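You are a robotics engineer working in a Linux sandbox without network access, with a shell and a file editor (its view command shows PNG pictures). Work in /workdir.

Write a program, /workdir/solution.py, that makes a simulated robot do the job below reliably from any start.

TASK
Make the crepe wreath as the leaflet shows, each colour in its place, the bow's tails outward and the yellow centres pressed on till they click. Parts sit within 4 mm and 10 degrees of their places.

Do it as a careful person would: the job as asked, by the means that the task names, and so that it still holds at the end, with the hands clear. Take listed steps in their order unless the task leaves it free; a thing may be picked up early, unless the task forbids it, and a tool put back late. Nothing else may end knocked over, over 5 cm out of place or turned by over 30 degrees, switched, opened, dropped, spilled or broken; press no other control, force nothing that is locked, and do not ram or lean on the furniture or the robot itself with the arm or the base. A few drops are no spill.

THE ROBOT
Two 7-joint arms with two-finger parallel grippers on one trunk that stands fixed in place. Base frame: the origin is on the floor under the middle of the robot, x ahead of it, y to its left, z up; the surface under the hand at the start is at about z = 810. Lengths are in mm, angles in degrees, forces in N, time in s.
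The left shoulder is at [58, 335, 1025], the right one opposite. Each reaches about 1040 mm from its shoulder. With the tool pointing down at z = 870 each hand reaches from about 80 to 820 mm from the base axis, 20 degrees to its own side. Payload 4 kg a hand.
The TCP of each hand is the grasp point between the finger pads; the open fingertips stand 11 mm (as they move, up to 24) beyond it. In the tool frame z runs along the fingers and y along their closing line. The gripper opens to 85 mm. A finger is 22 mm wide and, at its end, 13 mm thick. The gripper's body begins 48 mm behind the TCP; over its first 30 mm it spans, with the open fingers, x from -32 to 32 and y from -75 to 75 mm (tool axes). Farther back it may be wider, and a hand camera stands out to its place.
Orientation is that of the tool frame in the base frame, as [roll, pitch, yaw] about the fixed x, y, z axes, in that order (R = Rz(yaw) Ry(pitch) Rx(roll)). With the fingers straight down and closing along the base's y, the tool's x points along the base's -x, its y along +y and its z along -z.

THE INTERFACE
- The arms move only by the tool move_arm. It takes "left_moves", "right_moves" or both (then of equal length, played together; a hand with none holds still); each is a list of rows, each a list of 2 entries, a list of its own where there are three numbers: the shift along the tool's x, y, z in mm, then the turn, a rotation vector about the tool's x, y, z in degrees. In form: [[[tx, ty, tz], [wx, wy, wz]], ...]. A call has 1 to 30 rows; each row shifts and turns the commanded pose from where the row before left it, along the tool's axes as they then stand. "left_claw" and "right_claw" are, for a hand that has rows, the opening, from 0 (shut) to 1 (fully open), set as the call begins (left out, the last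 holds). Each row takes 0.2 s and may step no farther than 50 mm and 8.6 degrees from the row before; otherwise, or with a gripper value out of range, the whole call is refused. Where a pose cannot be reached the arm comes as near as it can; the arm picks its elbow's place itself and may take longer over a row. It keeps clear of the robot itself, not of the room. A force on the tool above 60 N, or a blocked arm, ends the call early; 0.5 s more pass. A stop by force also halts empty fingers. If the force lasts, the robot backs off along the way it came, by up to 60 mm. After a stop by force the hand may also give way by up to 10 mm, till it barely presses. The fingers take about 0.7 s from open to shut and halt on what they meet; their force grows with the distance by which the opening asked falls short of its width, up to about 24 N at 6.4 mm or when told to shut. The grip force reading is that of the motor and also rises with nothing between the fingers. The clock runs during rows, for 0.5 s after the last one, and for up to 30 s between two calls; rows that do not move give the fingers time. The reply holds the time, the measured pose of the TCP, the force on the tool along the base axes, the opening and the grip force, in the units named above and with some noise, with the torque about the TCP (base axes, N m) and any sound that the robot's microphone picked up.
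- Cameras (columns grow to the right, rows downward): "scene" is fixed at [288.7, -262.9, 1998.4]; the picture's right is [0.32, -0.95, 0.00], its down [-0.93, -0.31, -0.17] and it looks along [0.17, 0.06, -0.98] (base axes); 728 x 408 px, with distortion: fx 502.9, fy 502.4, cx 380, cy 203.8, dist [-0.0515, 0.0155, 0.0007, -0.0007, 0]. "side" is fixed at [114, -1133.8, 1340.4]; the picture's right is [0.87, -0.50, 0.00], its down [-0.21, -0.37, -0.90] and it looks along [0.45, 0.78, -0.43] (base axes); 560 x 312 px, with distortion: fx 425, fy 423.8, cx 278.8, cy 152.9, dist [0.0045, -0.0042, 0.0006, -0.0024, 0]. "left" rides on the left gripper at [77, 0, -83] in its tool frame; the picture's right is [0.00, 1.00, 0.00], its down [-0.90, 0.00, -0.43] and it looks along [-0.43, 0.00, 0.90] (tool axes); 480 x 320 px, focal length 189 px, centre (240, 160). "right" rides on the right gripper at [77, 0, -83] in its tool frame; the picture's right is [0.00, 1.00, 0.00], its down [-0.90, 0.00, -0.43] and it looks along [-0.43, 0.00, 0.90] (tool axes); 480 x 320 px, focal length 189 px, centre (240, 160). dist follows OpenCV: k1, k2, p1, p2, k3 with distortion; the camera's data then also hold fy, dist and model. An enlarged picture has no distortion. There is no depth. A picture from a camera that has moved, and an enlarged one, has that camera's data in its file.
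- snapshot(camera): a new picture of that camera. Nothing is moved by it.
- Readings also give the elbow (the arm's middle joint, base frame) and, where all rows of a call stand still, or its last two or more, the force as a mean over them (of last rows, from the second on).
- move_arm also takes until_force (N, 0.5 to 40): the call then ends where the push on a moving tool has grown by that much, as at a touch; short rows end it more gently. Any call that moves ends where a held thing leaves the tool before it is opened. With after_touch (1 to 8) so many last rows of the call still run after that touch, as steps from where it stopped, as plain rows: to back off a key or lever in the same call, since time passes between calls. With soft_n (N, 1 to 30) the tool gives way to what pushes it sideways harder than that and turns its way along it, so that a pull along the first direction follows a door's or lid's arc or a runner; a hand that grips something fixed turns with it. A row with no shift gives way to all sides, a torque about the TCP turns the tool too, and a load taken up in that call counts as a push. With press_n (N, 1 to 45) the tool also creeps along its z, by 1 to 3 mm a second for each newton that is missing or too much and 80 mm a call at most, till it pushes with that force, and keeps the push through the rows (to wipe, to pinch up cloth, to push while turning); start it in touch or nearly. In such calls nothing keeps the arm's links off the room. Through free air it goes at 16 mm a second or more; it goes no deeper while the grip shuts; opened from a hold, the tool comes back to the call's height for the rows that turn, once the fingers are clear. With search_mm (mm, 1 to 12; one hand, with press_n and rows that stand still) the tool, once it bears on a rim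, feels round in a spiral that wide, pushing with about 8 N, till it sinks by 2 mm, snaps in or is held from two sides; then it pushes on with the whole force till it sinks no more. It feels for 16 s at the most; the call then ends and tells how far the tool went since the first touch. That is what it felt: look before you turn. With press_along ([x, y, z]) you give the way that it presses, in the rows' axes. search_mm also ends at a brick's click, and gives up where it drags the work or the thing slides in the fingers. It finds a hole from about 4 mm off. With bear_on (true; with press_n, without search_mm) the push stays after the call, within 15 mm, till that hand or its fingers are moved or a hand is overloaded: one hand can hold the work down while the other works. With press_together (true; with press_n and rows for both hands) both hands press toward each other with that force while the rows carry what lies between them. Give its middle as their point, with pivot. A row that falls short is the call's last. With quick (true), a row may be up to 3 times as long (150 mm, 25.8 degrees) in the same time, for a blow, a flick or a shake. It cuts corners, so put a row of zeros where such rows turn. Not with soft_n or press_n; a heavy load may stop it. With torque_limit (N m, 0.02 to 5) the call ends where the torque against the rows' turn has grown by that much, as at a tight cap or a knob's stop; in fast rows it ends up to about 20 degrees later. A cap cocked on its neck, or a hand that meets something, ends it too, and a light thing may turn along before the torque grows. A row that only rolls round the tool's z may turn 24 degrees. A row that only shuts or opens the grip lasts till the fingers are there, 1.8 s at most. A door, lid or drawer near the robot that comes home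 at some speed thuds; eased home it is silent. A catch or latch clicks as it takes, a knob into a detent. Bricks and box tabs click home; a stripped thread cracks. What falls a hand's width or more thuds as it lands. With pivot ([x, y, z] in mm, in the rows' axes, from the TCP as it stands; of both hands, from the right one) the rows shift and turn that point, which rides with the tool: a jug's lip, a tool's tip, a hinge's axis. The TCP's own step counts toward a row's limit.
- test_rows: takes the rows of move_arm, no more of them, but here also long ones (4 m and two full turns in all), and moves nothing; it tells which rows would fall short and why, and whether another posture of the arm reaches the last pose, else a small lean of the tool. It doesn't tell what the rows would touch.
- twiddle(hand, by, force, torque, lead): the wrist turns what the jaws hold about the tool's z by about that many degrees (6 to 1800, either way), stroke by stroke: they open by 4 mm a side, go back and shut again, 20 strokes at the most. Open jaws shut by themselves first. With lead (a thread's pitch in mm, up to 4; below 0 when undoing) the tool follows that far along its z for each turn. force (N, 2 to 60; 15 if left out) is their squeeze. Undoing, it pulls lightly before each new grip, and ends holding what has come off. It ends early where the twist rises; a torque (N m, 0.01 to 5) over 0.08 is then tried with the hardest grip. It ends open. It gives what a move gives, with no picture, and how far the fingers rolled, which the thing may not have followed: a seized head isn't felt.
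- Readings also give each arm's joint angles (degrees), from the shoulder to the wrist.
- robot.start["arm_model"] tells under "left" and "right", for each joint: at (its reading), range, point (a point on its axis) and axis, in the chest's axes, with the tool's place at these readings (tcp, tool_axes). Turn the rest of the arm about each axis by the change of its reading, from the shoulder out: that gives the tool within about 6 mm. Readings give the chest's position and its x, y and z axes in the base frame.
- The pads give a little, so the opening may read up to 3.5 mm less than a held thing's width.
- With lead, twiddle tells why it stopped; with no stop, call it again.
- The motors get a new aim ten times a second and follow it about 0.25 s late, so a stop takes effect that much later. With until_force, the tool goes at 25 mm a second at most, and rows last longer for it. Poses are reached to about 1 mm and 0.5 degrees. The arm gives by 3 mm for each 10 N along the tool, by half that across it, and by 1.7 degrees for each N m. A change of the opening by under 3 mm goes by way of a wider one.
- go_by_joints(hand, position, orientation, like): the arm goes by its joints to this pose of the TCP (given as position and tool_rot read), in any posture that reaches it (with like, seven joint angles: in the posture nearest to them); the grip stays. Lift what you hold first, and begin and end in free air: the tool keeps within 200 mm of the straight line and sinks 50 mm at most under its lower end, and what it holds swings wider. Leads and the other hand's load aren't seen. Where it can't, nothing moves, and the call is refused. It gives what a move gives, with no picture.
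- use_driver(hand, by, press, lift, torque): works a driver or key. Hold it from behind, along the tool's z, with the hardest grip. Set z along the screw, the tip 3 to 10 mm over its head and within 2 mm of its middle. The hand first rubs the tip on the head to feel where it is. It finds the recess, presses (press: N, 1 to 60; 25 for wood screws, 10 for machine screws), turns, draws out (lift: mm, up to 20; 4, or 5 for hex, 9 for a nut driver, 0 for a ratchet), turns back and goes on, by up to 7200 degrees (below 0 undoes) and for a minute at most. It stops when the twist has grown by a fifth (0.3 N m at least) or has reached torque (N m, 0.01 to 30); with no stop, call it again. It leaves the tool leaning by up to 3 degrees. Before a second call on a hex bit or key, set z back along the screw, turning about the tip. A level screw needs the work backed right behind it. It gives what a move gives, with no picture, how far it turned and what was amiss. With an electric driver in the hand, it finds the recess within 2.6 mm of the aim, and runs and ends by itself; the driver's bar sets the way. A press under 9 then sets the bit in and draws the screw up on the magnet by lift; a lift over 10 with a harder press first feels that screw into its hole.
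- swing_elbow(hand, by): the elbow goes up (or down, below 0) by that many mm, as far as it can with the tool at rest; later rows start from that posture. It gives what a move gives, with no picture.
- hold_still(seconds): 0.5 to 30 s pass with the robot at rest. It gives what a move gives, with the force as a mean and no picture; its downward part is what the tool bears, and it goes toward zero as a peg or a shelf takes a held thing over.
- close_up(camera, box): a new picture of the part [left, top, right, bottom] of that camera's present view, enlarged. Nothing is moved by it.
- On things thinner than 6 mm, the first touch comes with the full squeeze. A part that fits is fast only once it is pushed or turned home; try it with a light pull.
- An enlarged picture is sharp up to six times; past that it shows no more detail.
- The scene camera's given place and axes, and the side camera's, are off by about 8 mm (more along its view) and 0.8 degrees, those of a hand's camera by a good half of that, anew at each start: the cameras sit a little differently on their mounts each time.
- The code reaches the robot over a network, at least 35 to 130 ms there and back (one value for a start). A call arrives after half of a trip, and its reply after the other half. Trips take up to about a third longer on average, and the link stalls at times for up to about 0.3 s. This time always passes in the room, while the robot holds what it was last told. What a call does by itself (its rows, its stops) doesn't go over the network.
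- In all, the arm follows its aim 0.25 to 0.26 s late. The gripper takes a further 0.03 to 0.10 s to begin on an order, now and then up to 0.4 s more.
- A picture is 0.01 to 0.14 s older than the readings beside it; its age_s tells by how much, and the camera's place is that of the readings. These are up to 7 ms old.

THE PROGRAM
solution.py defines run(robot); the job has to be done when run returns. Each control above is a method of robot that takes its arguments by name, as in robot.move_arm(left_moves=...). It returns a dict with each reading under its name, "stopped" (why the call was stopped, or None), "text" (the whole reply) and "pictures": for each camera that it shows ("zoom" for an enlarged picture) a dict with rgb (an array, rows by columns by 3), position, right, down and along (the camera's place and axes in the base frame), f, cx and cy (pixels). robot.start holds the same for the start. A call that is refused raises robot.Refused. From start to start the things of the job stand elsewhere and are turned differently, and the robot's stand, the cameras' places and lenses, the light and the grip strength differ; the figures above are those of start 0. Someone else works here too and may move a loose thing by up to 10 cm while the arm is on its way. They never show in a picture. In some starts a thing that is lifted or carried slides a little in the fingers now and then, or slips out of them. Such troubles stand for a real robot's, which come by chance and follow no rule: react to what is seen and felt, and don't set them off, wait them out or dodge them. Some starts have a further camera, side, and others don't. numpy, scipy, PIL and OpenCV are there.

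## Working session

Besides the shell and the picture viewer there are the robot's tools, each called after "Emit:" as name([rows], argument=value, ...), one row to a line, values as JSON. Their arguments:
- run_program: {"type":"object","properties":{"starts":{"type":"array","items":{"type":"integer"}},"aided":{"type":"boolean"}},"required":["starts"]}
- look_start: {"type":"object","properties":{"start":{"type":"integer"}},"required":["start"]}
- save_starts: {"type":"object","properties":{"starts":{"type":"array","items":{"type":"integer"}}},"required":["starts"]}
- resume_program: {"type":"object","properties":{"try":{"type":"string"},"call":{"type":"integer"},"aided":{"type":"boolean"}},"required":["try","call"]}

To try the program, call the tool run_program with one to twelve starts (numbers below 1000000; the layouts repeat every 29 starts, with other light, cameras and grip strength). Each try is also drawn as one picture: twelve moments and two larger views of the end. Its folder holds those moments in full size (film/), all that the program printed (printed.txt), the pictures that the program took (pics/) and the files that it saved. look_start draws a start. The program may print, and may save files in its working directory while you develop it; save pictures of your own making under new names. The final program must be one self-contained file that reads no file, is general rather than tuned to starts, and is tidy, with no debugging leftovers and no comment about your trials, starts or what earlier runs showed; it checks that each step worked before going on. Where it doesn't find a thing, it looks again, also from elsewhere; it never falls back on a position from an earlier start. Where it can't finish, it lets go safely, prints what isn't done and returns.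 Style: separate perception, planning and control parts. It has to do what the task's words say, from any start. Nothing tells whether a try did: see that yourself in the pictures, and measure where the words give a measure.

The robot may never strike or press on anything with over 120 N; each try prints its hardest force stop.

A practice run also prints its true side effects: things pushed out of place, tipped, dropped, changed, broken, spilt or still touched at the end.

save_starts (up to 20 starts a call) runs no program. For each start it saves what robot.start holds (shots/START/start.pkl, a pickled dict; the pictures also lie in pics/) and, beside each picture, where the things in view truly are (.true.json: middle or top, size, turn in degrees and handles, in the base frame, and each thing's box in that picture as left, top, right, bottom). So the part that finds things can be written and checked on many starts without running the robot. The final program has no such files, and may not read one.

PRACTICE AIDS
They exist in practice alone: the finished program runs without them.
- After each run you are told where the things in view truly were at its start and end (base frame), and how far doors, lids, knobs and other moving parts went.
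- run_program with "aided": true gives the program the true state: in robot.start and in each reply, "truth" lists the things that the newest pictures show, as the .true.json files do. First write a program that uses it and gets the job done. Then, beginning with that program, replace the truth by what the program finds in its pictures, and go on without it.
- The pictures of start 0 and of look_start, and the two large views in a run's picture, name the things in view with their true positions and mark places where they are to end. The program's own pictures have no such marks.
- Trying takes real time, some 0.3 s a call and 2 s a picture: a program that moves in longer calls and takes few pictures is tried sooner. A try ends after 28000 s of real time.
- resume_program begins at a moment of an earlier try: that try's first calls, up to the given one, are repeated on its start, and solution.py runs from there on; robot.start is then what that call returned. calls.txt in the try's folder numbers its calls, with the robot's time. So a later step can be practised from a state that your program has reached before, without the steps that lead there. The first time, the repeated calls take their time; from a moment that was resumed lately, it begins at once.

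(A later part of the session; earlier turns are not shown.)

```bash
cd /workdir; cp -r src src_v4; cat src/a_common.py src/b_shapes.py src/c_view.py
```

```text
"""Makes the crepe wreath: bow, leaves, blooms and centres, in the leaflet's order.

The file has five parts: geometry, shapes, perception, planning and control; the job at its
end joins them. Lengths are in mm, angles in degrees, forces in N.
"""
from collections import Counter, deque
from contextlib import suppress
from copy import copy
from dataclasses import dataclass, field, replace

import cv2
import numpy as np
from scipy.optimize import least_squares
from scipy.spatial import ConvexHull, cKDTree
from scipy.spatial.transform import Rotation


# ======================================================================================
# Geometry
# ======================================================================================

UP = np.array([0.0, 0.0, 1.0])
TABLE_Z = 810.0


def wrap(angle, period=360.0):
    return (angle + period / 2) % period - period / 2


def bearing(vector):
    return np.degrees(np.arctan2(vector[..., 1], vector[..., 0]))


def toward(angle):
    angle = np.radians(angle)
    return np.stack([np.cos(angle), np.sin(angle), np.zeros_like(angle)], -1)


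def unit(vectors):
    return vectors / (np.linalg.norm(vectors, axis=-1, keepdims=True) + 1e-12)


def angle_between(a, b):
    return np.degrees(np.arccos(np.clip((unit(a) * unit(b)).sum(-1), -1, 1)))


def apart(a, b):
    """Distance between points, seen from above."""
    return np.linalg.norm(np.asarray(a)[..., :2] - np.asarray(b)[..., :2], axis=-1)


def turn(vector):
    return Rotation.from_rotvec(vector, degrees=True).as_matrix()


def turn_vector(matrix):
    return Rotation.from_matrix(matrix).as_rotvec(degrees=True)


def grid(*axes):
    return np.stack(np.meshgrid(*axes, indexing="ij"), -1).reshape(-1, len(axes)).astype(float)


def span(reach, step):
    return np.arange(-round(reach / step), round(reach / step) + 1) * step


class Pose:
    """A rigid frame; `@` chains it with another frame or maps points out of it."""

    def __init__(self, p=(0, 0, 0), R=np.eye(3)):
        self.p, self.R = np.array(p, float), np.array(R, float)

    @staticmethod
    def level(p, yaw):
        return Pose(p, turn(yaw * UP))

    def __matmul__(self, other):
        if isinstance(other, Pose):
            return Pose(self @ other.p, self.R @ other.R)
        return np.asarray(other, float) @ self.R.T + self.p

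    def inverse(self):
        return Pose(-self.p @ self.R, self.R.T)

    def shifted(self, by):
        return Pose(self.p + by, self.R)

    def nudged(self, by):
        """Shifted by by[:3] and turned in place by by[3:], both along the outer axes."""
        return Pose(self.p + by[:3], turn(by[3:]) @ self.R)

    @property
    def yaw(self):
        return bearing(self.R[:, 0])

    @property
    def lean(self):
        return angle_between(self.R[:, 2], UP)


# A stance is a tool pose with a level closing line, as (x, y, z, heading, tilt): the camera's
# side faces the heading, and the fingers swing that way from straight down by the tilt.

def tool_axes(stances):
    ahead, tilt = toward(stances[..., 3]), np.radians(stances[..., 4:])
    x, z = ahead * np.cos(tilt) + UP * np.sin(tilt), ahead * np.sin(tilt) - UP * np.cos(tilt)
    return np.stack([x, np.cross(z, x), z], -1)


def pose_of(stance):
    return Pose(stance[:3], tool_axes(stance))


def stance_of(pose):
    heading, fingers = bearing(pose.R[:, 1]) + 90, pose.R[:, 2]
    return np.r_[pose.p, heading, np.degrees(np.arctan2(fingers @ toward(heading), -fingers[2]))]


def moved(stances, by):
    return np.concatenate([stances[..., :3] + by, stances[..., 3:]], -1)


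def on_frames(frames, stances):
    """Stances given in a level frame, placed on each of the frames."""
    return np.array([np.c_[frame @ stances[:, :3], stances[:, 3] + frame.yaw, stances[:, 4]]
                     for frame in frames])


# ======================================================================================
# Shapes
# ======================================================================================

# Colours, as the logarithms of red, green and blue over those of the table top.
WOOD = (0.0, 0.0, 0.0)
RING_GREEN, LEAF_GREEN, HUB_GREEN = (-0.58, -0.08, -0.38), (-0.5, 0.08, -0.36), (-0.7, -0.25, -0.3)
RED, YELLOW = (0.12, -0.9, -0.32), (0.24, 0.25, -0.42)


@dataclass
class Piece:
    """A polygon, or the corners of a convex solid. A shape lists its pieces bottom to top."""
    points: np.ndarray
    colour: tuple = None
    solid: bool = False
    sharp: bool = True
    facing: int = 0     # 1 if it shows only from above, -1 only from below


def placed(shape, pose):
    return [replace(piece, points=pose @ piece.points) for piece in shape]


def circle(radius, z, corners=32):
    return np.array([radius * toward(a) + z * UP for a in np.arange(corners) * 360 / corners])


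def oblong(x, y, z):
    return np.array([[x, y, z], [-x, y, z], [-x, -y, z], [x, -y, z]], float)


def lathe(profile, colour, corners=32):
    return Piece(np.vstack([circle(radius, z, corners) for radius, z in profile]), colour, True)


def block(layers, colour):
    return Piece(np.vstack([oblong(*layer) for layer in layers]), colour, True)


def mirrored(points):
    return np.array(points, float) * [1, -1, 1]


def bow_shape():
    """The knot stands on the origin and the tails point along x."""
    tail = np.array([(11, 2.4, 1), (56.3, 15.3, 1), (46.6, 21, 0.8), (49.6, 31.9, 1), (8.9, 10.1, 1)])
    rim = np.array([(4.9, 9.1, 6.9), (5.7, 11, 8.3), (14.4, 34.5, 15), (16.8, 41.3, 11),
                    (17, 41.9, 6.5), (15.2, 37.4, 0)])
    loop = np.vstack([rim, rim * [-1, 1, 1]])
    return [Piece(tail, RED), Piece(mirrored(tail), RED),
            Piece(loop, RED, True), Piece(mirrored(loop), RED, True),
            block([(11, 8.9, 0), (10.7, 8.9, 18.8), (8.4, 8.6, 19.3)], RED)]


def leaf_shape():
    side = [(10, 5.8, 0.2), (15, 10.5, 1.1), (20, 13.5, 1.8), (25, 15.2, 2.3), (30, 15.6, 2.8),
            (36, 14.5, 3.1), (43, 11.2, 3.2), (50, 6.2, 2.6), (56.5, 0, 2.2)]
    blade = np.vstack([side, mirrored(side)[-2::-1]])
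    return [Piece(oblong(6, 4, 0), facing=-1), Piece(circle(10.05, 0), facing=-1),
            Piece(blade, LEAF_GREEN), Piece(blade * [-1, 1, 1], LEAF_GREEN),
            lathe([(10.05, 0), (10.05, 8.8)], HUB_GREEN),
            Piece(circle(10.05, 8.8), facing=1), Piece(oblong(6, 4, 8.8), facing=1)]


def bloom_shape(petal_colour, core_colour):
    side = [(35.1, 0, 6.3), (33.5, 2.7, 5.9), (33.5, 5.6, 7.1), (30.1, 7.7, 7.1), (27.3, 9.9, 7.3),
            (25.5, 10.5, 7)]
    petal = np.vstack([mirrored(side)[-2:0:-1], side])
    return [Piece(circle(3.42, 0), facing=-1),
            Piece(np.vstack([petal @ turn(45 * k * UP).T for k in range(8)]), petal_colour),
            Piece(circle(14, 4), core_colour, sharp=False),
            Piece(circle(7.93, 12.5), facing=1), Piece(circle(3.42, 12.5), facing=1)]


def centre_shape():
    return [Piece(circle(3.3, 0), facing=-1), Piece(circle(10.42, 0), facing=-1),
            lathe([(10.42, 0), (10.55, 8.5), (10.4, 9.65), (7.2, 12.2), (4, 13.5)], YELLOW)]


def pin_shape(start):
    return [lathe([(3, start), (3, 27.8), (1.6, 30)], WOOD, 16)]


RING_TOP, RING_RADIUS, PEG_CIRCLE, PEGS = 14.0, 120.0, 100.0, 7
RING = [lathe([(RING_RADIUS, 0), (RING_RADIUS, 10.9), (117.1, 13.9)], RING_GREEN, 96),
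        Piece(circle(80, 11), WOOD, sharp=False)]
RING_SEGMENTS = [np.array([radius * toward(start + angle) + z * UP for radius in (80, RING_RADIUS)
                           for angle in (0, 7.5, 15) for z in (0, RING_TOP)])
                 for start in range(0, 360, 15)]
KEY = [block([(5.55, 3.55, 0), (5.55, 3.55, 10.2), (4.5, 2.5, 12.5)], WOOD),
       Piece(oblong(4.5, 2.5, 12.5))]
PIN = [block([(5.5, 3.5, 0), (5.5, 3.5, 6), (4.5, 2.6, 8.3)], WOOD)] + pin_shape(8.3)


@dataclass
class Grip:
    heading: float      # of the hand, in the part's frame; None to close on its base and top
    tip_height: float   # of the fingertips over the part's base
    width: float
    play: float = 11.0  # how much wider than that the fingers open

    @property
    def line(self):
        """The fingers' closing line, in the part's frame."""
        return UP if self.heading is None else toward(self.heading - 90)

    @property
    def opening(self):
        return self.width + self.play


@dataclass(eq=False)
class Kind:
    name: str
    shape: list
    grips: list
    radius: float       # of its whole outline
    height: float
    symmetry: int       # the turn after which it looks the same
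    seat: float         # the height of its base over the ring's top, once it is on
    press: float = 8.0  # the force that brings it home
    tumbles: tuple = ()     # turns that leave it at rest on the table, other than upright

    @property
    def middle(self):
        return self.height / 2 * UP

    @property
    def turns(self):
        return np.arange(0, self.symmetry, 15) if self.symmetry > 45 else [0]


def bloom(colour, petal_colour, core_colour):
    return Kind(f"{colour} bloom", bloom_shape(petal_colour, core_colour),
                [Grip(heading, 6.4, 15.6) for heading in HEADINGS], 35, 12.5, 45, 9)


HEADINGS = np.arange(0, 360, 15)
BOW = Kind("bow", bow_shape(), [Grip(90, 4, 22.2), Grip(270, 4, 22.2), Grip(0, 11.8, 17.8),
                                Grip(180, 11.8, 17.8)], 59, 19.3, 360, 0)
LEAF = Kind("leaf pair", leaf_shape(), [Grip(heading, 2.6 if heading % 180 else 1.2, 20.1)
                                        for heading in HEADINGS], 57, 8.8, 180, 0, tumbles=((180, 0, 0),))
WHITE = bloom("white", (0.37, 0.6, 0.92), (0.2, 0.42, 0.55))
PINK = bloom("pink", (0.36, 0.26, 0.68), (0.05, -0.42, 0.15))
ORANGE = bloom("orange", (0.37, 0.26, 0.15), (0.16, -0.24, -0.36))
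CENTRE = Kind("yellow centre", centre_shape(), [Grip(heading, 1.5, 20.5) for heading in HEADINGS],
              10.5, 13.5, 15, 22.2, press=16,
              tumbles=((180, 0, 0), *90 * toward(HEADINGS[::3]), *145 * toward(HEADINGS[::4])))
ENDWISE = Grip(None, 0, CENTRE.height)      # for a centre that lies on its side
BLOOMS = (PINK, WHITE, ORANGE)
KINDS = (BOW, LEAF, *BLOOMS, CENTRE)

# The leaflet's steps, as (kind, peg). Peg 0 is the short key; the rest count anticlockwise.
STEPS = ([(BOW, 0)] + [(LEAF, peg) for peg in range(1, PEGS)]
         + [(BLOOMS[(peg - 1) % 3], peg) for peg in range(1, PEGS)]
         + [(CENTRE, peg) for peg in range(1, PEGS)])


def peg_pose(peg):
    """The foot of a peg in the ring's frame, x pointing outward."""
    angle = peg * 360 / PEGS
    return Pose.level(PEG_CIRCLE * toward(angle) + RING_TOP * UP, angle)


def peg_height(peg):
    return 30.0 if peg else 12.5


def seat_pose(kind, peg):
    """Where a part belongs in the ring's frame. Petals line up with the bow, leaves with the peg."""
    foot = peg_pose(peg)
    return Pose.level(foot.p + kind.seat * UP, 0 if kind in BLOOMS else foot.yaw)


def stack_shape(mounted, peg):
    """A peg with the mounted parts that are on it, in the peg's frame."""
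    kinds = [kind for kind, on in mounted if on == peg]
    if not kinds:
        return PIN if peg else KEY
    shape, top = [], kinds[-1].seat + kinds[-1].height
    for kind in kinds:
        spin = Pose.level((0, 0, 0), mounted[kind, peg])
        shape += placed(kind.shape, peg_pose(peg).inverse() @ seat_pose(kind, peg) @ spin)
    return shape + (pin_shape(top) if top < peg_height(peg) else [])


def wreath_shape(mounted):
    """The ring with its pegs and the parts on it, given as {(kind, peg): turn against its seat}."""
    return RING + [piece for peg in range(PEGS)
                   for piece in placed(stack_shape(mounted, peg), peg_pose(peg))]


def filled(shape):
    """Points spread through a shape's pieces."""
    points = []
    for piece in shape:
        rim = np.vstack([piece.points, (piece.points + np.roll(piece.points, 1, 0)) / 2])
        points += [rim * share + rim.mean(0) * (1 - share) for share in (1, 0.75, 0.5, 0.25)]
    return np.vstack(points)


def skin(shape, count=600):
    """Points on a shape's coloured surface, with outward normals as long as the area each stands for."""
    triangles = []
    for piece in shape:
        points = piece.points
        if piece.colour and piece.solid:
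            hull = ConvexHull(points)
            for corners, plane in zip(points[hull.simplices], hull.equations):
                outward = np.cross(corners[1] - corners[0], corners[2] - corners[0]) @ plane[:3] > 0
                triangles.append(corners if outward else corners[::-1])
        elif piece.colour and piece.sharp:
            fan = [(points.mean(0), a, b) for a, b in zip(points, np.roll(points, 1, 0))]
            triangles += fan + [corners[::-1] for corners in fan]
    triangles = np.array(triangles)
    normals = np.cross(triangles[:, 1] - triangles[:, 0], triangles[:, 2] - triangles[:, 0]) / 2
    areas = np.cumsum(np.linalg.norm(normals, axis=1))
    chosen = np.searchsorted(areas, (np.arange(count) + 0.5) / count * areas[-1])
    weights = np.random.default_rng(0).dirichlet([1, 1, 1], count)
    return np.einsum("nk,nki->ni", weights, triangles[chosen]), unit(normals[chosen]) * areas[-1] / count


# The leaflet's card leans back from its lower edge, which lies along y through the origin.
CARD_WIDTH, CARD_BACK, CARD_TOP, WALL_BEHIND_CARD = 422.0, 153.0, 263.0, 223.0
CARD_STAND = grid([0, 1], [-CARD_WIDTH / 2, CARD_WIDTH / 2], [0, CARD_TOP])
CARD_STAND[:, 0] = np.where(CARD_STAND[:, 0] + CARD_STAND[:, 2] > 0, CARD_BACK, 0)

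FINGER_WIDTH, FINGER_THICKNESS, FINGER_REACH, FULLY_OPEN = 22.0, 11.5, 24.1, 85.0
FINGERTIPS = grid([-FINGER_WIDTH / 2, FINGER_WIDTH / 2], [0], [FINGER_REACH])


def finger_reach(opening):
    """How far beyond the TCP the fingertips stand."""
    return np.interp(opening, [0, 21, 42, 65, 85], [23.9, FINGER_REACH, 22.4, 18, 11.5])


def gripper_solids(opening):
    """What the hand's own camera sees of the gripper, in the tool's frame."""
    tip, inner = finger_reach(opening), opening / 2
    finger = grid([-11.5, 11.5], [inner, inner + 7.5], [tip, tip - 38])
    joint = grid([-14, 14], [inner + 6, inner + 20], [tip - 36])
    link = np.vstack([grid([-7, 7], [inner + 11], [tip - 10]), joint])
    knuckle = np.vstack([joint, grid([-14, 14], [inner / 4 + 50], [-52, -85])])
    strut = np.vstack([grid([-19, 19], [inner + 3, inner + 17], [tip - 42]),
                       grid([-19, 19], [8, 22], [-60])])
    side = [finger, link, knuckle, strut]
    return side + [mirrored(solid) for solid in side] + [grid([-20, 17], [-35, 35], [-48, -62])]


# Straight edges on one side of the fully open gripper, in the tool's frame, as their two ends.
GRIPPER_EDGES = np.array([
    [10.81, -49.51, -24.61, 10.83, -49.43, 5.09], [10.86, -44.34, -24.69, 10.93, -44.27, 4.87],
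    [11.05, -48.30, -26.16, 11.14, -44.58, -26.21], [10.00, -49.42, 9.42, 9.59, -44.28, 9.87],
    [5.88, -42.88, 11.74, -4.54, -42.88, 11.73], [-11.47, -42.98, 6.16, -11.30, -42.89, -24.96],
    [-11.53, -45.73, -25.67, -11.89, -43.53, -25.39], [16.76, -30.27, -47.98, 16.97, -22.94, -56.55],
    [10.14, -14.92, -48.16, 10.11, -8.36, -48.16], [10.13, -7.25, -48.34, 10.16, -1.89, -49.75],
    [9.66, -15.54, -49.35, 7.32, -16.13, -51.56], [7.01, -56.24, -21.39, 6.56, -56.55, -11.38],
]).reshape(-1, 2, 3)


# ======================================================================================
# Perception
# ======================================================================================

CAMERA = Pose([77, 0, -83], np.array([[0, -0.90246, -0.43077], [1, 0, 0], [0, -0.43077, 0.90246]]))
PICTURE_SIZE, FOCAL_LENGTH = np.array([480, 320]), 189.0


class View:
    """A picture, the pose of its camera, and the solids that block part of it."""

    def __init__(self, picture, camera, blockers=()):
        self.rgb = picture["rgb"].astype(np.float32)
        self.focal, self.middle = picture["f"], np.array([picture["cx"], picture["cy"]])
        self.camera = camera
        self.smooth = cv2.GaussianBlur(self.rgb, (0, 0), 0.7)
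        self.open = np.zeros(self.rgb.shape[:2], np.uint8)
        self.open[3:-3, 3:-3] = 1
        for solid in blockers:
            self.hide(self.open, solid, 3)

    def project(self, points):
        q = (points - self.camera.p) @ self.camera.R
        return np.clip(self.middle + self.focal * q[..., :2] / np.maximum(q[..., 2:], 1), -3e4, 3e4)

    def pixel_size(self, point):
        return np.linalg.norm(point - self.camera.p) / self.focal

    def outline(self, solid):
        return cv2.convexHull(self.project(solid).astype(np.float32), returnPoints=False).ravel()

    def cover(self, mask, polygon, rim):
        corners = [np.round(self.project(polygon) - 0.5).astype(np.int32)]
        cv2.fillPoly(mask, corners, 0)
        cv2.polylines(mask, corners, True, 0, rim)

    def hide(self, mask, solid, rim):
        """Blanks out a convex solid, cut off where it comes near the camera or passes behind it."""
        depth = (solid - self.camera.p) @ self.camera.R[:, 2] - 20
        before, behind = depth > 0, depth <= 0
        shares = depth[before, None] / (depth[before, None] - depth[behind])
        cuts = solid[before, None] + shares[..., None] * (solid[behind] - solid[before, None])
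        solid = np.vstack([solid[before], cuts.reshape(-1, 3)])
        if len(solid):
            self.cover(mask, solid[self.outline(solid)], rim)

    def without(self, solids):
        """The same view, with more of it blocked."""
        view = copy(self)
        view.open = self.open.copy()
        for solid in solids:
            view.hide(view.open, solid, 3)
        return view

    def normals(self, points, tangents):
        pixels = self.project(points)
        along = unit(self.project(points + 0.1 * tangents) - pixels)
        return pixels, along[:, ::-1] * [1, -1]


def sample(image, pixels):
    """The image's values at a two-dimensional array of pixel places; zero outside it."""
    places = (pixels - 0.5).astype(np.float32)
    return cv2.remap(image, places[..., 0], places[..., 1], cv2.INTER_LINEAR)


# ---- Edges ---------------------------------------------------------------------------

def visible_edges(view, shape, pose, spacing=5.0):
    """Points and tangents, in the shape's frame, along the edges that the view should show."""
    mask, points, tangents = view.open.copy(), [np.zeros((0, 3))], [np.zeros((0, 3))]
    side = 1 if (view.camera.p - pose.p) @ pose.R[:, 2] > 0 else -1
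    for piece in [piece for piece in shape[::-side] if piece.facing != -side]:
        corners = piece.points
        if piece.solid:
            corners = corners[view.outline(pose @ corners)]
        if piece.sharp:
            loop = np.vstack([corners, corners[:1]]) if len(corners) > 2 else corners
            pixels = view.project(pose @ loop)
            run = np.r_[0, np.cumsum(np.linalg.norm(np.diff(pixels, axis=0), axis=1))]
            at = np.arange(spacing / 2, run[-1], spacing)
            spots = np.stack([np.interp(at, run, loop[:, i]) for i in range(3)], 1)
            seen = sample(mask, view.project(pose @ spots)[None])[0] > 0 if len(at) else []
            points.append(spots[seen])
            tangents.append(unit(np.diff(loop, axis=0))[np.searchsorted(run, at) - 1][seen])
        if len(corners) > 2:
            view.cover(mask, pose @ corners, 3)
    return np.vstack(points), np.vstack(tangents)


def edge_field(view, blur):
    image = cv2.GaussianBlur(np.log(view.rgb + 25), (0, 0), blur)
    return [cv2.Sobel(image, -1, dx, 1 - dx) * blur / 8 for dx in (1, 0)]


def edge_scores(view, slopes, points, tangents, shifts):
    """For each shift, how well the picture's gradients run across the shifted edges."""
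    normals = view.normals(points, tangents)[1].astype(np.float32)
    nx, ny = normals[:, :1], normals[:, 1:]
    scores = []
    for chunk in np.array_split(shifts, len(shifts) // 2000 + 1):
        pixels = view.project(points + chunk[:, None])
        gx, gy = sample(slopes[0], pixels), sample(slopes[1], pixels)
        across = np.linalg.norm(gx * nx + gy * ny, axis=2)
        along = np.linalg.norm(gx * ny - gy * nx, axis=2)
        scores.append(np.tanh((across - along) / 0.1).mean(1))
    return np.concatenate(scores)


def edge_search(view, shape, pose, shifts, turns=((0, 0, 0),), blur=2.0):
    """The best of the poses that the given shifts and turns reach."""
    slopes, best = edge_field(view, blur), (-1.0, pose)
    for by in turns:
        turned = pose.nudged(np.r_[0, 0, 0, by])
        points, tangents = visible_edges(view, shape, turned, 8.0)
        if len(points) >= 8:
            scores = edge_scores(view, slopes, turned @ points, tangents @ turned.R.T, shifts)
            if scores.max() > best[0]:
                best = scores.max(), turned.shifted(shifts[scores.argmax()])
    return best[1]


def nearest_edges(view, pixels, normals, reach):
    """Where the colour steps across each normal, and a weight for how clear the step is."""
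    steps = span(reach + 2, 0.5)
    colours = sample(view.smooth, pixels[:, None] + steps[:, None] * normals[:, None])
    colours = cv2.GaussianBlur(colours, (7, 1), 1.6, borderType=cv2.BORDER_REPLICATE)
    slope = np.linalg.norm(colours[:, 2:] - colours[:, :-2], axis=2)
    before, here, after = slope[:, :-2], slope[:, 1:-1], slope[:, 2:]
    steps = steps[2:-2]
    merit = np.sqrt(here) * np.exp(-(steps / reach) ** 2) * (here >= before) * (here > after)
    best = np.arange(len(pixels)), merit.argmax(1)
    bend = np.minimum(before - 2 * here + after, -1e-6)[best]
    offset = steps[best[1]] + np.clip(0.25 * (before - after)[best] / bend, -0.5, 0.5)
    return pixels + offset[:, None] * normals, np.minimum(here[best] / 10, 1) * (merit[best] > 0)


ON_TABLE = np.array([20, 20, 1e-3, 1e-3, 1e-3, 20])


def edge_fit(views, shape, pose, slack=ON_TABLE):
    """Refines a pose on the pictures' edges; slack says how freely each of its six axes may move.

    Returns the pose and, for each view, the share of expected edges that were found there.
    """
    change = np.zeros(6)
    for reach in (5.0, 3.0, 2.0):
        now, found = pose.nudged(change * slack), []
        for view in views:
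            points, tangents = visible_edges(view, shape, now)
            if len(points) < 8:
                return pose, [0.0] * len(views)
            pixels, normals = view.normals(now @ points, tangents @ now.R.T)
            found.append((view, points, normals, *nearest_edges(view, pixels, normals, reach)))

        def misses(change):
            now = pose.nudged(change * slack)
            return [((view.project(now @ points) - edges) * normals).sum(1)
                    for view, points, normals, edges, _ in found]

        def residuals(change):
            miss = np.concatenate(misses(change)) / (reach / 4)
            weight = np.concatenate([item[-1] for item in found])
            return np.r_[weight * np.sign(miss) * np.sqrt(np.log1p(miss ** 2)), change]

        change = least_squares(residuals, change, method="lm", max_nfev=80).x
    shares = [np.mean((abs(miss) < 1.2) & (item[-1] > 0.5))
              for miss, item in zip(misses(change), found)]
    return pose.nudged(change * slack), shares


def camera_mount(picture):
    """The hand camera's true pose in the tool's frame, from a picture of the open gripper."""
    view = View(picture, CAMERA)
    shape = [Piece(ends) for ends in np.vstack([GRIPPER_EDGES, mirrored(GRIPPER_EDGES)])]
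    fits = []
    for depth in span(14, 2):
        pose = edge_search(view, shape, Pose(), grid(span(14, 1), span(14, 1), [depth]), blur=3)
        pose = edge_search(view, shape, pose, grid(*[span(1.2, 0.3)] * 3), blur=1.5)
        fits.append(edge_fit([view], shape, pose, np.array([20, 20, 20, 1, 1, 1])))
    pose, (share,) = max(fits, key=lambda fit: fit[1])
    return pose.inverse() @ CAMERA, share
```

```bash
cd /workdir; cat src/d_spot.py src/d_tumble.py src/e_scene.py
```

```text
# ---- Colours -------------------------------------------------------------------------

def table_colour(view):
    pixels = view.smooth[view.open > 0]
    red, green, blue = np.log(pixels + 10).T
    brown = (abs(red - blue - 0.7) < 0.35) & (abs(red - green - 0.22) < 0.2) & (green > 4.1)
    return np.median(pixels[brown] if brown.any() else pixels, axis=0)


def tones(log_colours):
    """Red over green, green over blue, and brightness."""
    return (log_colours @ [[1, 0, 0], [-1, 1, 0.6], [0, -1, 0]]).astype(np.float32)


def bareness(tone):
    """1 for the table's hue, falling to 0 for any other."""
    return np.exp(-(tone[..., :2] ** 2).sum(-1) / 0.15 ** 2)


WORK_DEPTH = 120, 1160


class Chart:
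    """A view redrawn from straight above, in tones relative to the table's."""

    STEP = 2.5

    def __init__(self, view, middle, reach, height):
        xs, ys = middle[0] + span(reach, self.STEP), middle[1] + span(reach, self.STEP)
        xs = xs[(xs > WORK_DEPTH[0]) & (xs < WORK_DEPTH[1])]
        self.places = grid(xs, ys, [TABLE_Z + height]).reshape(len(xs), len(ys), 3)
        pixels, self.table = view.project(self.places), table_colour(view)
        self.seen = (sample(view.open, pixels) > 0).astype(np.float32)
        self.tone = tones(np.log((sample(view.smooth, pixels) + 10) / (self.table + 10)))
        bare = bareness(self.tone) * self.seen
        light, weight = (cv2.GaussianBlur(image, (0, 0), 16) for image in (bare * self.tone[..., 2], bare))
        self.tone[..., 2] -= light / (weight + 0.02)
        self.tone *= self.seen[..., None]
        self.foreign = self.seen - bare

    def painting(self, shape, yaw):
        """The shape's expected tones from above, and the margin of table around it."""
        fine = 4
        half = int(max(apart(piece.points, UP).max() for piece in shape) / self.STEP) + 7
        image = np.zeros((fine * (2 * half + 1),) * 2 + (3,), np.float32)
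        for piece in placed(shape, Pose.level((0, 0, 0), yaw)):
            if piece.colour is not None:
                corners = ((piece.points[:, 1::-1] / self.STEP + half + 0.5) * fine).astype(np.int32)
                colour = np.minimum(piece.colour, np.log(265 / (self.table + 10)))
                cv2.fillPoly(image, [cv2.convexHull(corners) if piece.solid else corners],
                             tones(colour).tolist())
        image = cv2.GaussianBlur(cv2.resize(image, (2 * half + 1,) * 2, interpolation=cv2.INTER_AREA),
                                 (0, 0), 0.9)
        size = np.linalg.norm(image, axis=2)
        outside = cv2.distanceTransform((size < 0.2 * size.max()).astype(np.uint8), cv2.DIST_L2, 3)
        return image, (outside < 5).astype(np.float32), ((outside >= 2) & (outside < 5)).astype(np.float32)

    def spot(self, shape, turns, least, least_seen=0.8):
        """Places where the shape's colours show, as (score, pose); a perfect match scores 1."""
        def correlate(image, kernel):
            return cv2.filter2D(image, -1, kernel, borderType=cv2.BORDER_CONSTANT)

        scores, energy = [], (self.tone ** 2).sum(2)
        for yaw in turns:
            image, window, margin = self.painting(shape, yaw)
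            power = (image ** 2).sum(2)
            shown = correlate(self.seen, power)
            match = sum(correlate(self.tone[..., i], image[..., i]) for i in range(3))
            score = 2 * match / (shown + correlate(energy, window) + 1e-3)
            score -= 0.5 * (correlate(self.foreign, margin) + 3) / (correlate(self.seen, margin) + 3)
            scores.append(score * (shown > least_seen * power.sum()))
        best, which = np.max(scores, axis=0), np.argmax(scores, axis=0)
        peaks = np.argwhere((best >= cv2.dilate(best, np.ones((9, 9)))) & (best > least))
        return sorted(((best[i, j], Pose.level([*self.places[i, j, :2], TABLE_Z], turns[which[i, j]]))
                       for i, j in peaks), key=lambda found: -found[0])


def find_leaflet(views):
    """The pose of the card: pale inside its lower corners, with table just outside them."""
    def probes(gap):
        across = np.linspace(-200, 200, 15)
        front = grid([-gap], across, [0]) if gap > 0 else grid([-gap / 2], across, [3 - gap * 0.87])
        sides = [(z * CARD_BACK / CARD_TOP, side * (CARD_WIDTH / 2 + gap), z)
                 for z in (8, 20, 32, 44, 56) for side in (-1, 1)]
        return np.vstack([front, sides])

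    points = np.vstack([probes(12), probes(-12), probes(-40)])
    signs = np.repeat([1, -0.5, -0.5], len(points) // 3) * 3 / len(points)
    maps = []
    for view in views:
        bare = bareness(tones(np.log((view.smooth + 10) / (table_colour(view) + 10))))
        maps.append(cv2.GaussianBlur((bare - 0.5) * view.open, (0, 0), 1.5))
    best = -1.0, Pose([750, -150, TABLE_Z])
    for shifts, turns in ((grid(span(320, 10), span(450, 12), [0]), span(30, 5)),
                          (grid(span(14, 2), span(18, 3), [0]), span(4, 1))):
        start = best[1]
        for yaw in turns:
            pose = Pose.level(start.p, start.yaw + yaw)
            places = (pose @ points) + shifts[:, None]
            scores = np.mean([sample(image, view.project(places)) @ signs
                              for view, image in zip(views, maps)], axis=0)
            if scores.max() > best[0]:
                best = scores.max(), pose.shifted(shifts[scores.argmax()])
    return best


# ---- Parts that have fallen, however they lie ------------------------------------------

def colour_evidence(view, kind, known):
    """Per pixel, 1 where a kind's colours explain it better than the known pieces do, down to -1."""
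    table = table_colour(view) + 10
    tone = tones(np.log((view.smooth + 10) / table))

    def mismatch(colour, glare=0.5):
        shades = tones(np.minimum(colour + np.arange(-0.45, glare, 0.15)[:, None], np.log(265 / table)))
        squares = [cv2.transform((tone - shade) ** 2, np.ones((1, 3))) for shade in shades]
        return np.sqrt(np.min(squares, axis=0))

    expected = np.minimum(mismatch(WOOD, 0.1), 0.4)
    for colour in {piece.colour for piece in known} - {None, WOOD}:
        elsewhere = np.ones_like(view.open)
        for points in [piece.points for piece in known if piece.colour == colour]:
            view.hide(elsewhere, points, int(5 / view.pixel_size(points[0])) + 3)
        expected = np.minimum(expected, mismatch(colour) + elsewhere)
    own = np.min([mismatch(piece.colour) for piece in kind.shape if piece.colour], axis=0)
    return (np.tanh((expected - own) / 0.06) * view.open).astype(np.float32)


def find_strays(view, kind, known):
    """Points where the view shows about one part's worth of a kind's colours, likeliest first."""
    places = Chart(view, view.camera.p, 420, 15).places
    evidence = cv2.GaussianBlur(colour_evidence(view, kind, known), (0, 0), 0.8).clip(min=0)
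    evidence = sample(evidence, view.project(places))
    width = 2 * int(kind.radius / Chart.STEP) + 7
    disc = cv2.getStructuringElement(cv2.MORPH_ELLIPSE, (width, width))
    area = skin(kind.shape)[1][:, 2].clip(min=0).sum() / Chart.STEP ** 2
    amount = cv2.filter2D(evidence, -1, disc.astype(np.float32), borderType=cv2.BORDER_CONSTANT) / area
    density = cv2.GaussianBlur(evidence, (0, 0), width / 4)
    peaks = (density >= cv2.dilate(density, np.ones((9, 9)))) & (amount > 0.22) & (amount < 2.2)
    return places[peaks][np.argsort(abs(np.log(amount[peaks])))]


def cover_scores(views, maps, surface, places, turns):
    """For each pose of a surface, the evidence that its silhouettes take in."""
    points, normals = surface
    scores, world = 0, places[:, None] + points @ turns.transpose(0, 2, 1)
    for view, evidence in zip(views, maps):
        sights = view.camera.p - places
        sights /= np.linalg.norm(sights, axis=1, keepdims=True) ** 3
        facing = np.einsum("ni,nij->nj", sights, turns) @ normals.T
        scores = scores + (sample(evidence, view.project(world)) * facing.clip(min=0)).sum(1)
    return scores


def rough_poses(views, maps, kind, point, tracks=12, trials=60):
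    """Poses near a point whose silhouettes fit the evidence, best first, by a narrowing random search."""
    points, normals = skin(kind.shape)
    random, count, reach = np.random.default_rng(0), 3000, 9 + kind.radius / 4
    places = np.r_[point[:2], TABLE_Z + 25] + random.uniform(-1, 1, (count, 3)) * [reach, reach, 24]
    turns = (turn(random.normal(size=(count, 3)) * [1, 1, 0] * (70 if kind is CENTRE else 20))
             @ turn(random.uniform(0, 360, (count, 1)) * UP))
    for step in np.geomspace(5, 0.4, 14):
        if len(places) == tracks:
            noise = random.normal(size=(tracks * trials, 6)) * random.uniform(0.1, 1, (tracks * trials, 1))
            noise[::trials] = 0
            places = np.repeat(places, trials, 0) + step * noise[:, :3]
            turns = turn(step * 70 / kind.radius * noise[:, 3:]) @ np.repeat(turns, trials, 0)
        soft = [cv2.GaussianBlur(evidence, (0, 0), 0.6 * step / view.pixel_size(point))
                for view, evidence in zip(views, maps)]
        scores = cover_scores(views, soft, (points - kind.middle, normals), places, turns)
        best = scores.reshape(tracks, -1).argmax(1) + np.arange(tracks) * len(scores) // tracks
        best = best[np.argsort(-scores[best])]
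        places, turns = places[best], turns[best]
    return [Pose(place - axes @ kind.middle, axes) for place, axes in zip(places, turns)]


def tumbled(kind, pose, by):
    """The pose of a part after a turn about its own middle."""
    return pose @ Pose(kind.middle - turn(by) @ kind.middle, turn(by))


def hole_merit(view, kind, pose):
    """Where the pose turns a centre's underside to the view: a gain if its hole shows dark, else a loss."""
    if kind is not CENTRE or unit(view.camera.p - pose.p) @ pose.R[:, 2] > -0.3:
        return 0.0
    hole, base = (np.median(sample(view.smooth, view.project(pose @ circle(radius, 0))[None]).sum(2))
                  for radius in (1.5, 6.5))
    return 0.25 * np.tanh((0.85 - hole / (base + 1)) / 0.08)


def fit_freely(views, kind, pose, slack=(5, 5, 5, 15, 15, 15)):
    """Refines all six axes of a part's pose. Returns it with its merit: about the share of edges found."""
    pose, shares = edge_fit(views, kind.shape, pose, np.array(slack))
    return pose, np.mean(shares) + np.mean([hole_merit(view, kind, pose) for view in views])


def pieces_over(known, point):
    """The known pieces near a point and higher than it, as solids."""
    return [piece.points for piece in known
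            if piece.points[:, 2].min() > point[2] + 3 and apart(piece.points, point).min() < 80]


def unhidden(views, kind, pose, known):
    """The views with the pieces over a part blocked out, less those in which they hide most of it."""
    own = pose @ filled(kind.shape)
    masked = [view.without(pieces_over(known, pose @ kind.middle)) for view in views]
    masked = [view for view in masked if sample(view.open, view.project(own)[None]).mean() > 0.4]
    return masked if len(masked) > 1 else views


def best_fit(views, kind, rough):
    """The best that edges make of some rough poses, each taken any way up, with its merit."""
    def polish(pose):
        pose, merit = fit_freely(views, kind, pose)
        alone = [fit_freely([view], kind, pose, np.repeat([0.5, 0.01], 3))[1] for view in views]
        return pose, (merit + np.mean(alone)) / 2

    if kind is LEAF:
        rough = [tumbled(kind, pose, (roll, 0, 0)) for pose in rough[:2] for roll in (-18, 0, 18)]
    if kind is CENTRE:
        rough = [Pose(rough[0] @ kind.middle - kind.middle), rough[0]]
    starts = [tumbled(kind, pose, by) for pose in rough for by in ((0, 0, 0), *kind.tumbles)]
    fits = sorted((fit_freely(views, kind, start) for start in starts), key=lambda fit: -fit[1])
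    return max((polish(pose) for pose, _ in fits[:8]), key=lambda fit: fit[1])


def fit_fallen(views, kind, known, point):
    """The pose of a part near a point, on or under the known pieces, from several views; with its merit."""
    covers = pieces_over(known, np.r_[point[:2], TABLE_Z + 9])
    on_top = [colour_evidence(view, kind, known) for view in views]
    under = [np.where(view.without(covers).open, evidence, evidence.clip(min=0))
             for view, evidence in zip(views, on_top)]
    fits = []
    for maps in [on_top] + [under] * bool(covers):
        rough = rough_poses(views, maps, kind, point)[:4]
        fits.append(best_fit(unhidden(views, kind, rough[0], known), kind, rough))
        if fits[0][1] > 0.9:
            break
    return max(fits, key=lambda fit: fit[1])


def looks_tumbled(view, kind, pose):
    """Whether a part, taken to stand upright on the table, is better seen as lying some other way."""
    def merit(start):
        start = start.shifted((TABLE_Z - (start @ filled(kind.shape))[:, 2].min()) * UP)
        start = edge_search(view, kind.shape, start, grid(span(6, 1), span(6, 1), [0]))
        return fit_freely([view], kind, start, (5, 5, 1, 5, 5, 15))[1]

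    return bool(max(merit(tumbled(kind, pose, by)) for by in kind.tumbles) > merit(pose) + 0.1)


# ---- Parts and wreath ----------------------------------------------------------------

@dataclass(eq=False)
class Part:
    kind: Kind
    pose: Pose
    score: float = 1.0
    moves: int = 0          # how often it has been set down on its way
    located: bool = False   # whether it has been seen from several sides as it lies
    awkward: bool = False   # whether it leans, or lies on or against something


def stands_flat(kind, pose):
    return pose.lean < 2 + 100 / kind.radius and pose.p[2] < TABLE_Z + 2.5


def on_table(pose):
    return Pose.level(np.r_[pose.p[:2], TABLE_Z], pose.yaw)


def sits_on(seat, kind, pose):
    """Whether a part is on a seat's peg, turned the right way, and at most a push from home."""
    turned = kind is not CENTRE and abs(wrap(pose.yaw - seat.yaw, kind.symmetry)) > 7
    return bool(apart(pose.p, seat.p) < 3 and abs(pose.p[2] - seat.p[2]) < 8 and pose.lean < 12 and not turned)


def find_parts(views, sight):
    """The parts that lie flat on the table within sight of the views' cameras, clearest first."""
    seen, parts = [], []
    for view in views:
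        chart = Chart(view, view.camera.p, sight, 6)
        seen += [Part(kind, pose, score) for kind in KINDS
                 for score, pose in chart.spot(kind.shape, kind.turns, 0.62)]
    for part in sorted(seen, key=lambda part: -part.score):
        if not any(overlap(part, other) for other in parts):
            parts.append(part)
    return parts


def overlap(part, other):
    """Whether the middle of either part lies on the other."""
    return apart(part.pose.p, other.pose.p) < 65 and any(
        apart(a.pose.p, b.pose @ filled(b.kind.shape)).min() < 7 for a, b in ((part, other), (other, part)))


def yaw_turns(reach, step):
    return grid([0], [0], span(reach, step))


def fit_lying(view, kind, pose, shift, yaw):
    """The exact pose of a part that lies flat within the given shift and yaw of a pose."""
    turns = yaw_turns(yaw if kind is not CENTRE else 0, 4)
    pose = edge_search(view, kind.shape, pose, grid(span(shift, 1), span(shift, 1), [0]), turns)
    slack = ON_TABLE * [1, 1, 1, 1, 1, 1e-4 if kind is CENTRE else 1]
    pose, (share,) = edge_fit([view], kind.shape, pose, slack)
    return pose, share


def fit_held(view, kind, pose):
    """The pose of a part in the tool's frame: the given one, unless another fits clearly better."""
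    slack = np.array([1, 0.2, 1, 3, 3, 3]) * ([1, 1, 1, 0.03, 0.03, 0.03] if kind is CENTRE else 1)
    (share,) = edge_fit([view], kind.shape, pose, slack / 12)[1]
    if share > 0.82:
        return pose, share
    turns = [0] if kind is CENTRE else span(20, 4)
    starts = [pose @ Pose.level((0, 0, 0), spin) for spin in turns]
    fits = [edge_fit([view], kind.shape, start, slack) for start in starts]
    if max(fit[1][0] for fit in fits) < 0.75:
        shifts, swings = grid(span(8, 1), [0], span(8, 1)), grid([0], turns, [0])
        fits += [edge_fit([view], kind.shape, edge_search(view, kind.shape, start, shifts, swings), slack)
                 for start in starts[1::2] or starts]
    other, (other_share,) = max(fits, key=lambda fit: fit[1][0] - np.linalg.norm(fit[0].p - pose.p) / 60)
    return (other, other_share) if other_share > share + 0.14 else (pose, share)


def spot_wreath(views, mounted):
    """The wreath's rough pose, by its colours, as (score, pose)."""
    shape, turns = (wreath_shape(mounted), np.arange(0, 360, 9)) if mounted else (RING, [0])
    found = [(0.0, None)]
    for view in views:
        found += Chart(view, view.camera.p, 620, 20 if mounted else 12).spot(shape, turns, 0.3, 0.55)
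    return max(found, key=lambda item: item[0])


def fit_wreath(view, mounted, pose):
    """The wreath's exact pose, from a view of all of it. A bare ring is turned to any of its pegs."""
    shifts = grid(span(12, 1.5), span(12, 1.5), [0])
    if mounted:
        shape = wreath_shape(mounted)
        pose = edge_search(view, shape, pose, shifts, yaw_turns(9, 1.5))
    else:
        pins = [piece for peg in range(PEGS) for piece in placed(PIN, peg_pose(peg))]
        shape = RING + pins
        pose = edge_fit([view], RING, edge_search(view, RING, pose, shifts))[0]
        pose = edge_search(view, pins, pose, np.zeros((1, 3)), yaw_turns(180 / PEGS + 1, 0.5), 1.2)
    pose, (share,) = edge_fit([view], shape, pose)
    return pose, share


def key_likeness(view, foot):
    """How much better a bare peg's edges fit the short key than a pin."""
    shares = []
    for shape in (KEY, PIN):
        pose = edge_search(view, shape, foot, grid(span(2, 0.5), span(2, 0.5), [0]), blur=1.5)
        shares.append(edge_fit([view], shape, pose, ON_TABLE / 20)[1][0])
    return shares[0] - shares[1]


def fit_peg(view, mounted, pose, peg):
    """The wreath's pose, made exact at one peg; with the shares of its edges and of the peg's."""
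    shape = wreath_shape(mounted)
    pose = edge_search(view, shape, pose, grid(span(5, 1), span(5, 1), [0]))
    pose, (share,) = edge_fit([view], shape, pose, ON_TABLE * [1, 1, 1, 1, 1, 0.05])
    foot = pose @ peg_pose(peg)
    exact, (peg_share,) = edge_fit([view], stack_shape(mounted, peg), foot, ON_TABLE / 10)
    return pose.shifted(exact.p - foot.p), share, peg_share


@dataclass
class Scene:
    """What is known of the table: the leaflet, the ring, and the parts on and off it."""
    leaflet: Pose = None
    ring: Pose = None
    mounted: dict = field(default_factory=dict)
    loose: list = field(default_factory=list)
    outline: np.ndarray = None                  # places where things have stood, and so the table is
    taken: list = field(default_factory=list)   # spots that looked free, but did not feel so

    def card_solids(self):
        return [self.leaflet @ CARD_STAND]

    def wreath_solids(self):
        pieces = [piece.points for piece in wreath_shape(self.mounted)[len(RING):]]
        return [self.ring @ points for points in RING_SEGMENTS + pieces]

    def pieces(self):
        """The pieces of everything that is known, in the base frame."""
        parts = [placed(part.kind.shape, part.pose) for part in self.sure_parts()]
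        return sum(parts, placed(wreath_shape(self.mounted), self.ring))

    def seat(self, kind, peg):
        return self.ring @ seat_pose(kind, peg)

    def top_of(self, peg):
        return next((kind for kind, on in reversed(self.mounted) if on == peg), None)

    def steps_left(self):
        return [step for step in STEPS if step not in self.mounted]

    def needed(self, kind):
        return sum(step[0] is kind for step in self.steps_left())

    def at_hand(self, kind):
        """The clearest loose parts of a kind, no more of them than the wreath still takes."""
        parts = [part for part in self.loose if part.kind is kind]
        return sorted(parts, key=lambda part: -part.score)[:self.needed(kind)]

    def short_of(self, kind):
        return len(self.at_hand(kind)) < self.needed(kind)

    def fallen(self):
        return [part for part in self.loose if part.awkward]

    def forget(self, part):
        self.loose = [other for other in self.loose if other is not part]

    def off_outline(self, points):
        """How far points lie outside the area where things have stood; below 0 inside it."""
        edges = ConvexHull(self.outline[:, :2]).equations
        return (points[..., :2] @ edges[:, :2].T + edges[:, 2]).max(-1)

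    def sure_parts(self):
        return [part for kind in KINDS for part in self.at_hand(kind)]

    def notice(self, view, sight):
        """Brings the loose parts up to date with a view; returns those that it shows."""
        found = find_parts([view], sight)
        for known in list(self.loose):
            matches = [part for part in found if overlap(part, known)]
            rim = view.project(known.pose @ circle(known.kind.radius, 6))
            plain = (apart(known.pose.p, view.camera.p) < sight / 2 and sample(view.open, rim[None]).all())
            if matches and (plain or matches[0].score > known.score - 0.15):
                matches[0].moves, matches[0].located = known.moves, known.located
            elif matches:
                found.remove(matches[0])
                continue
            if matches or plain:
                self.loose.remove(known)
        self.loose += found
        return found
```

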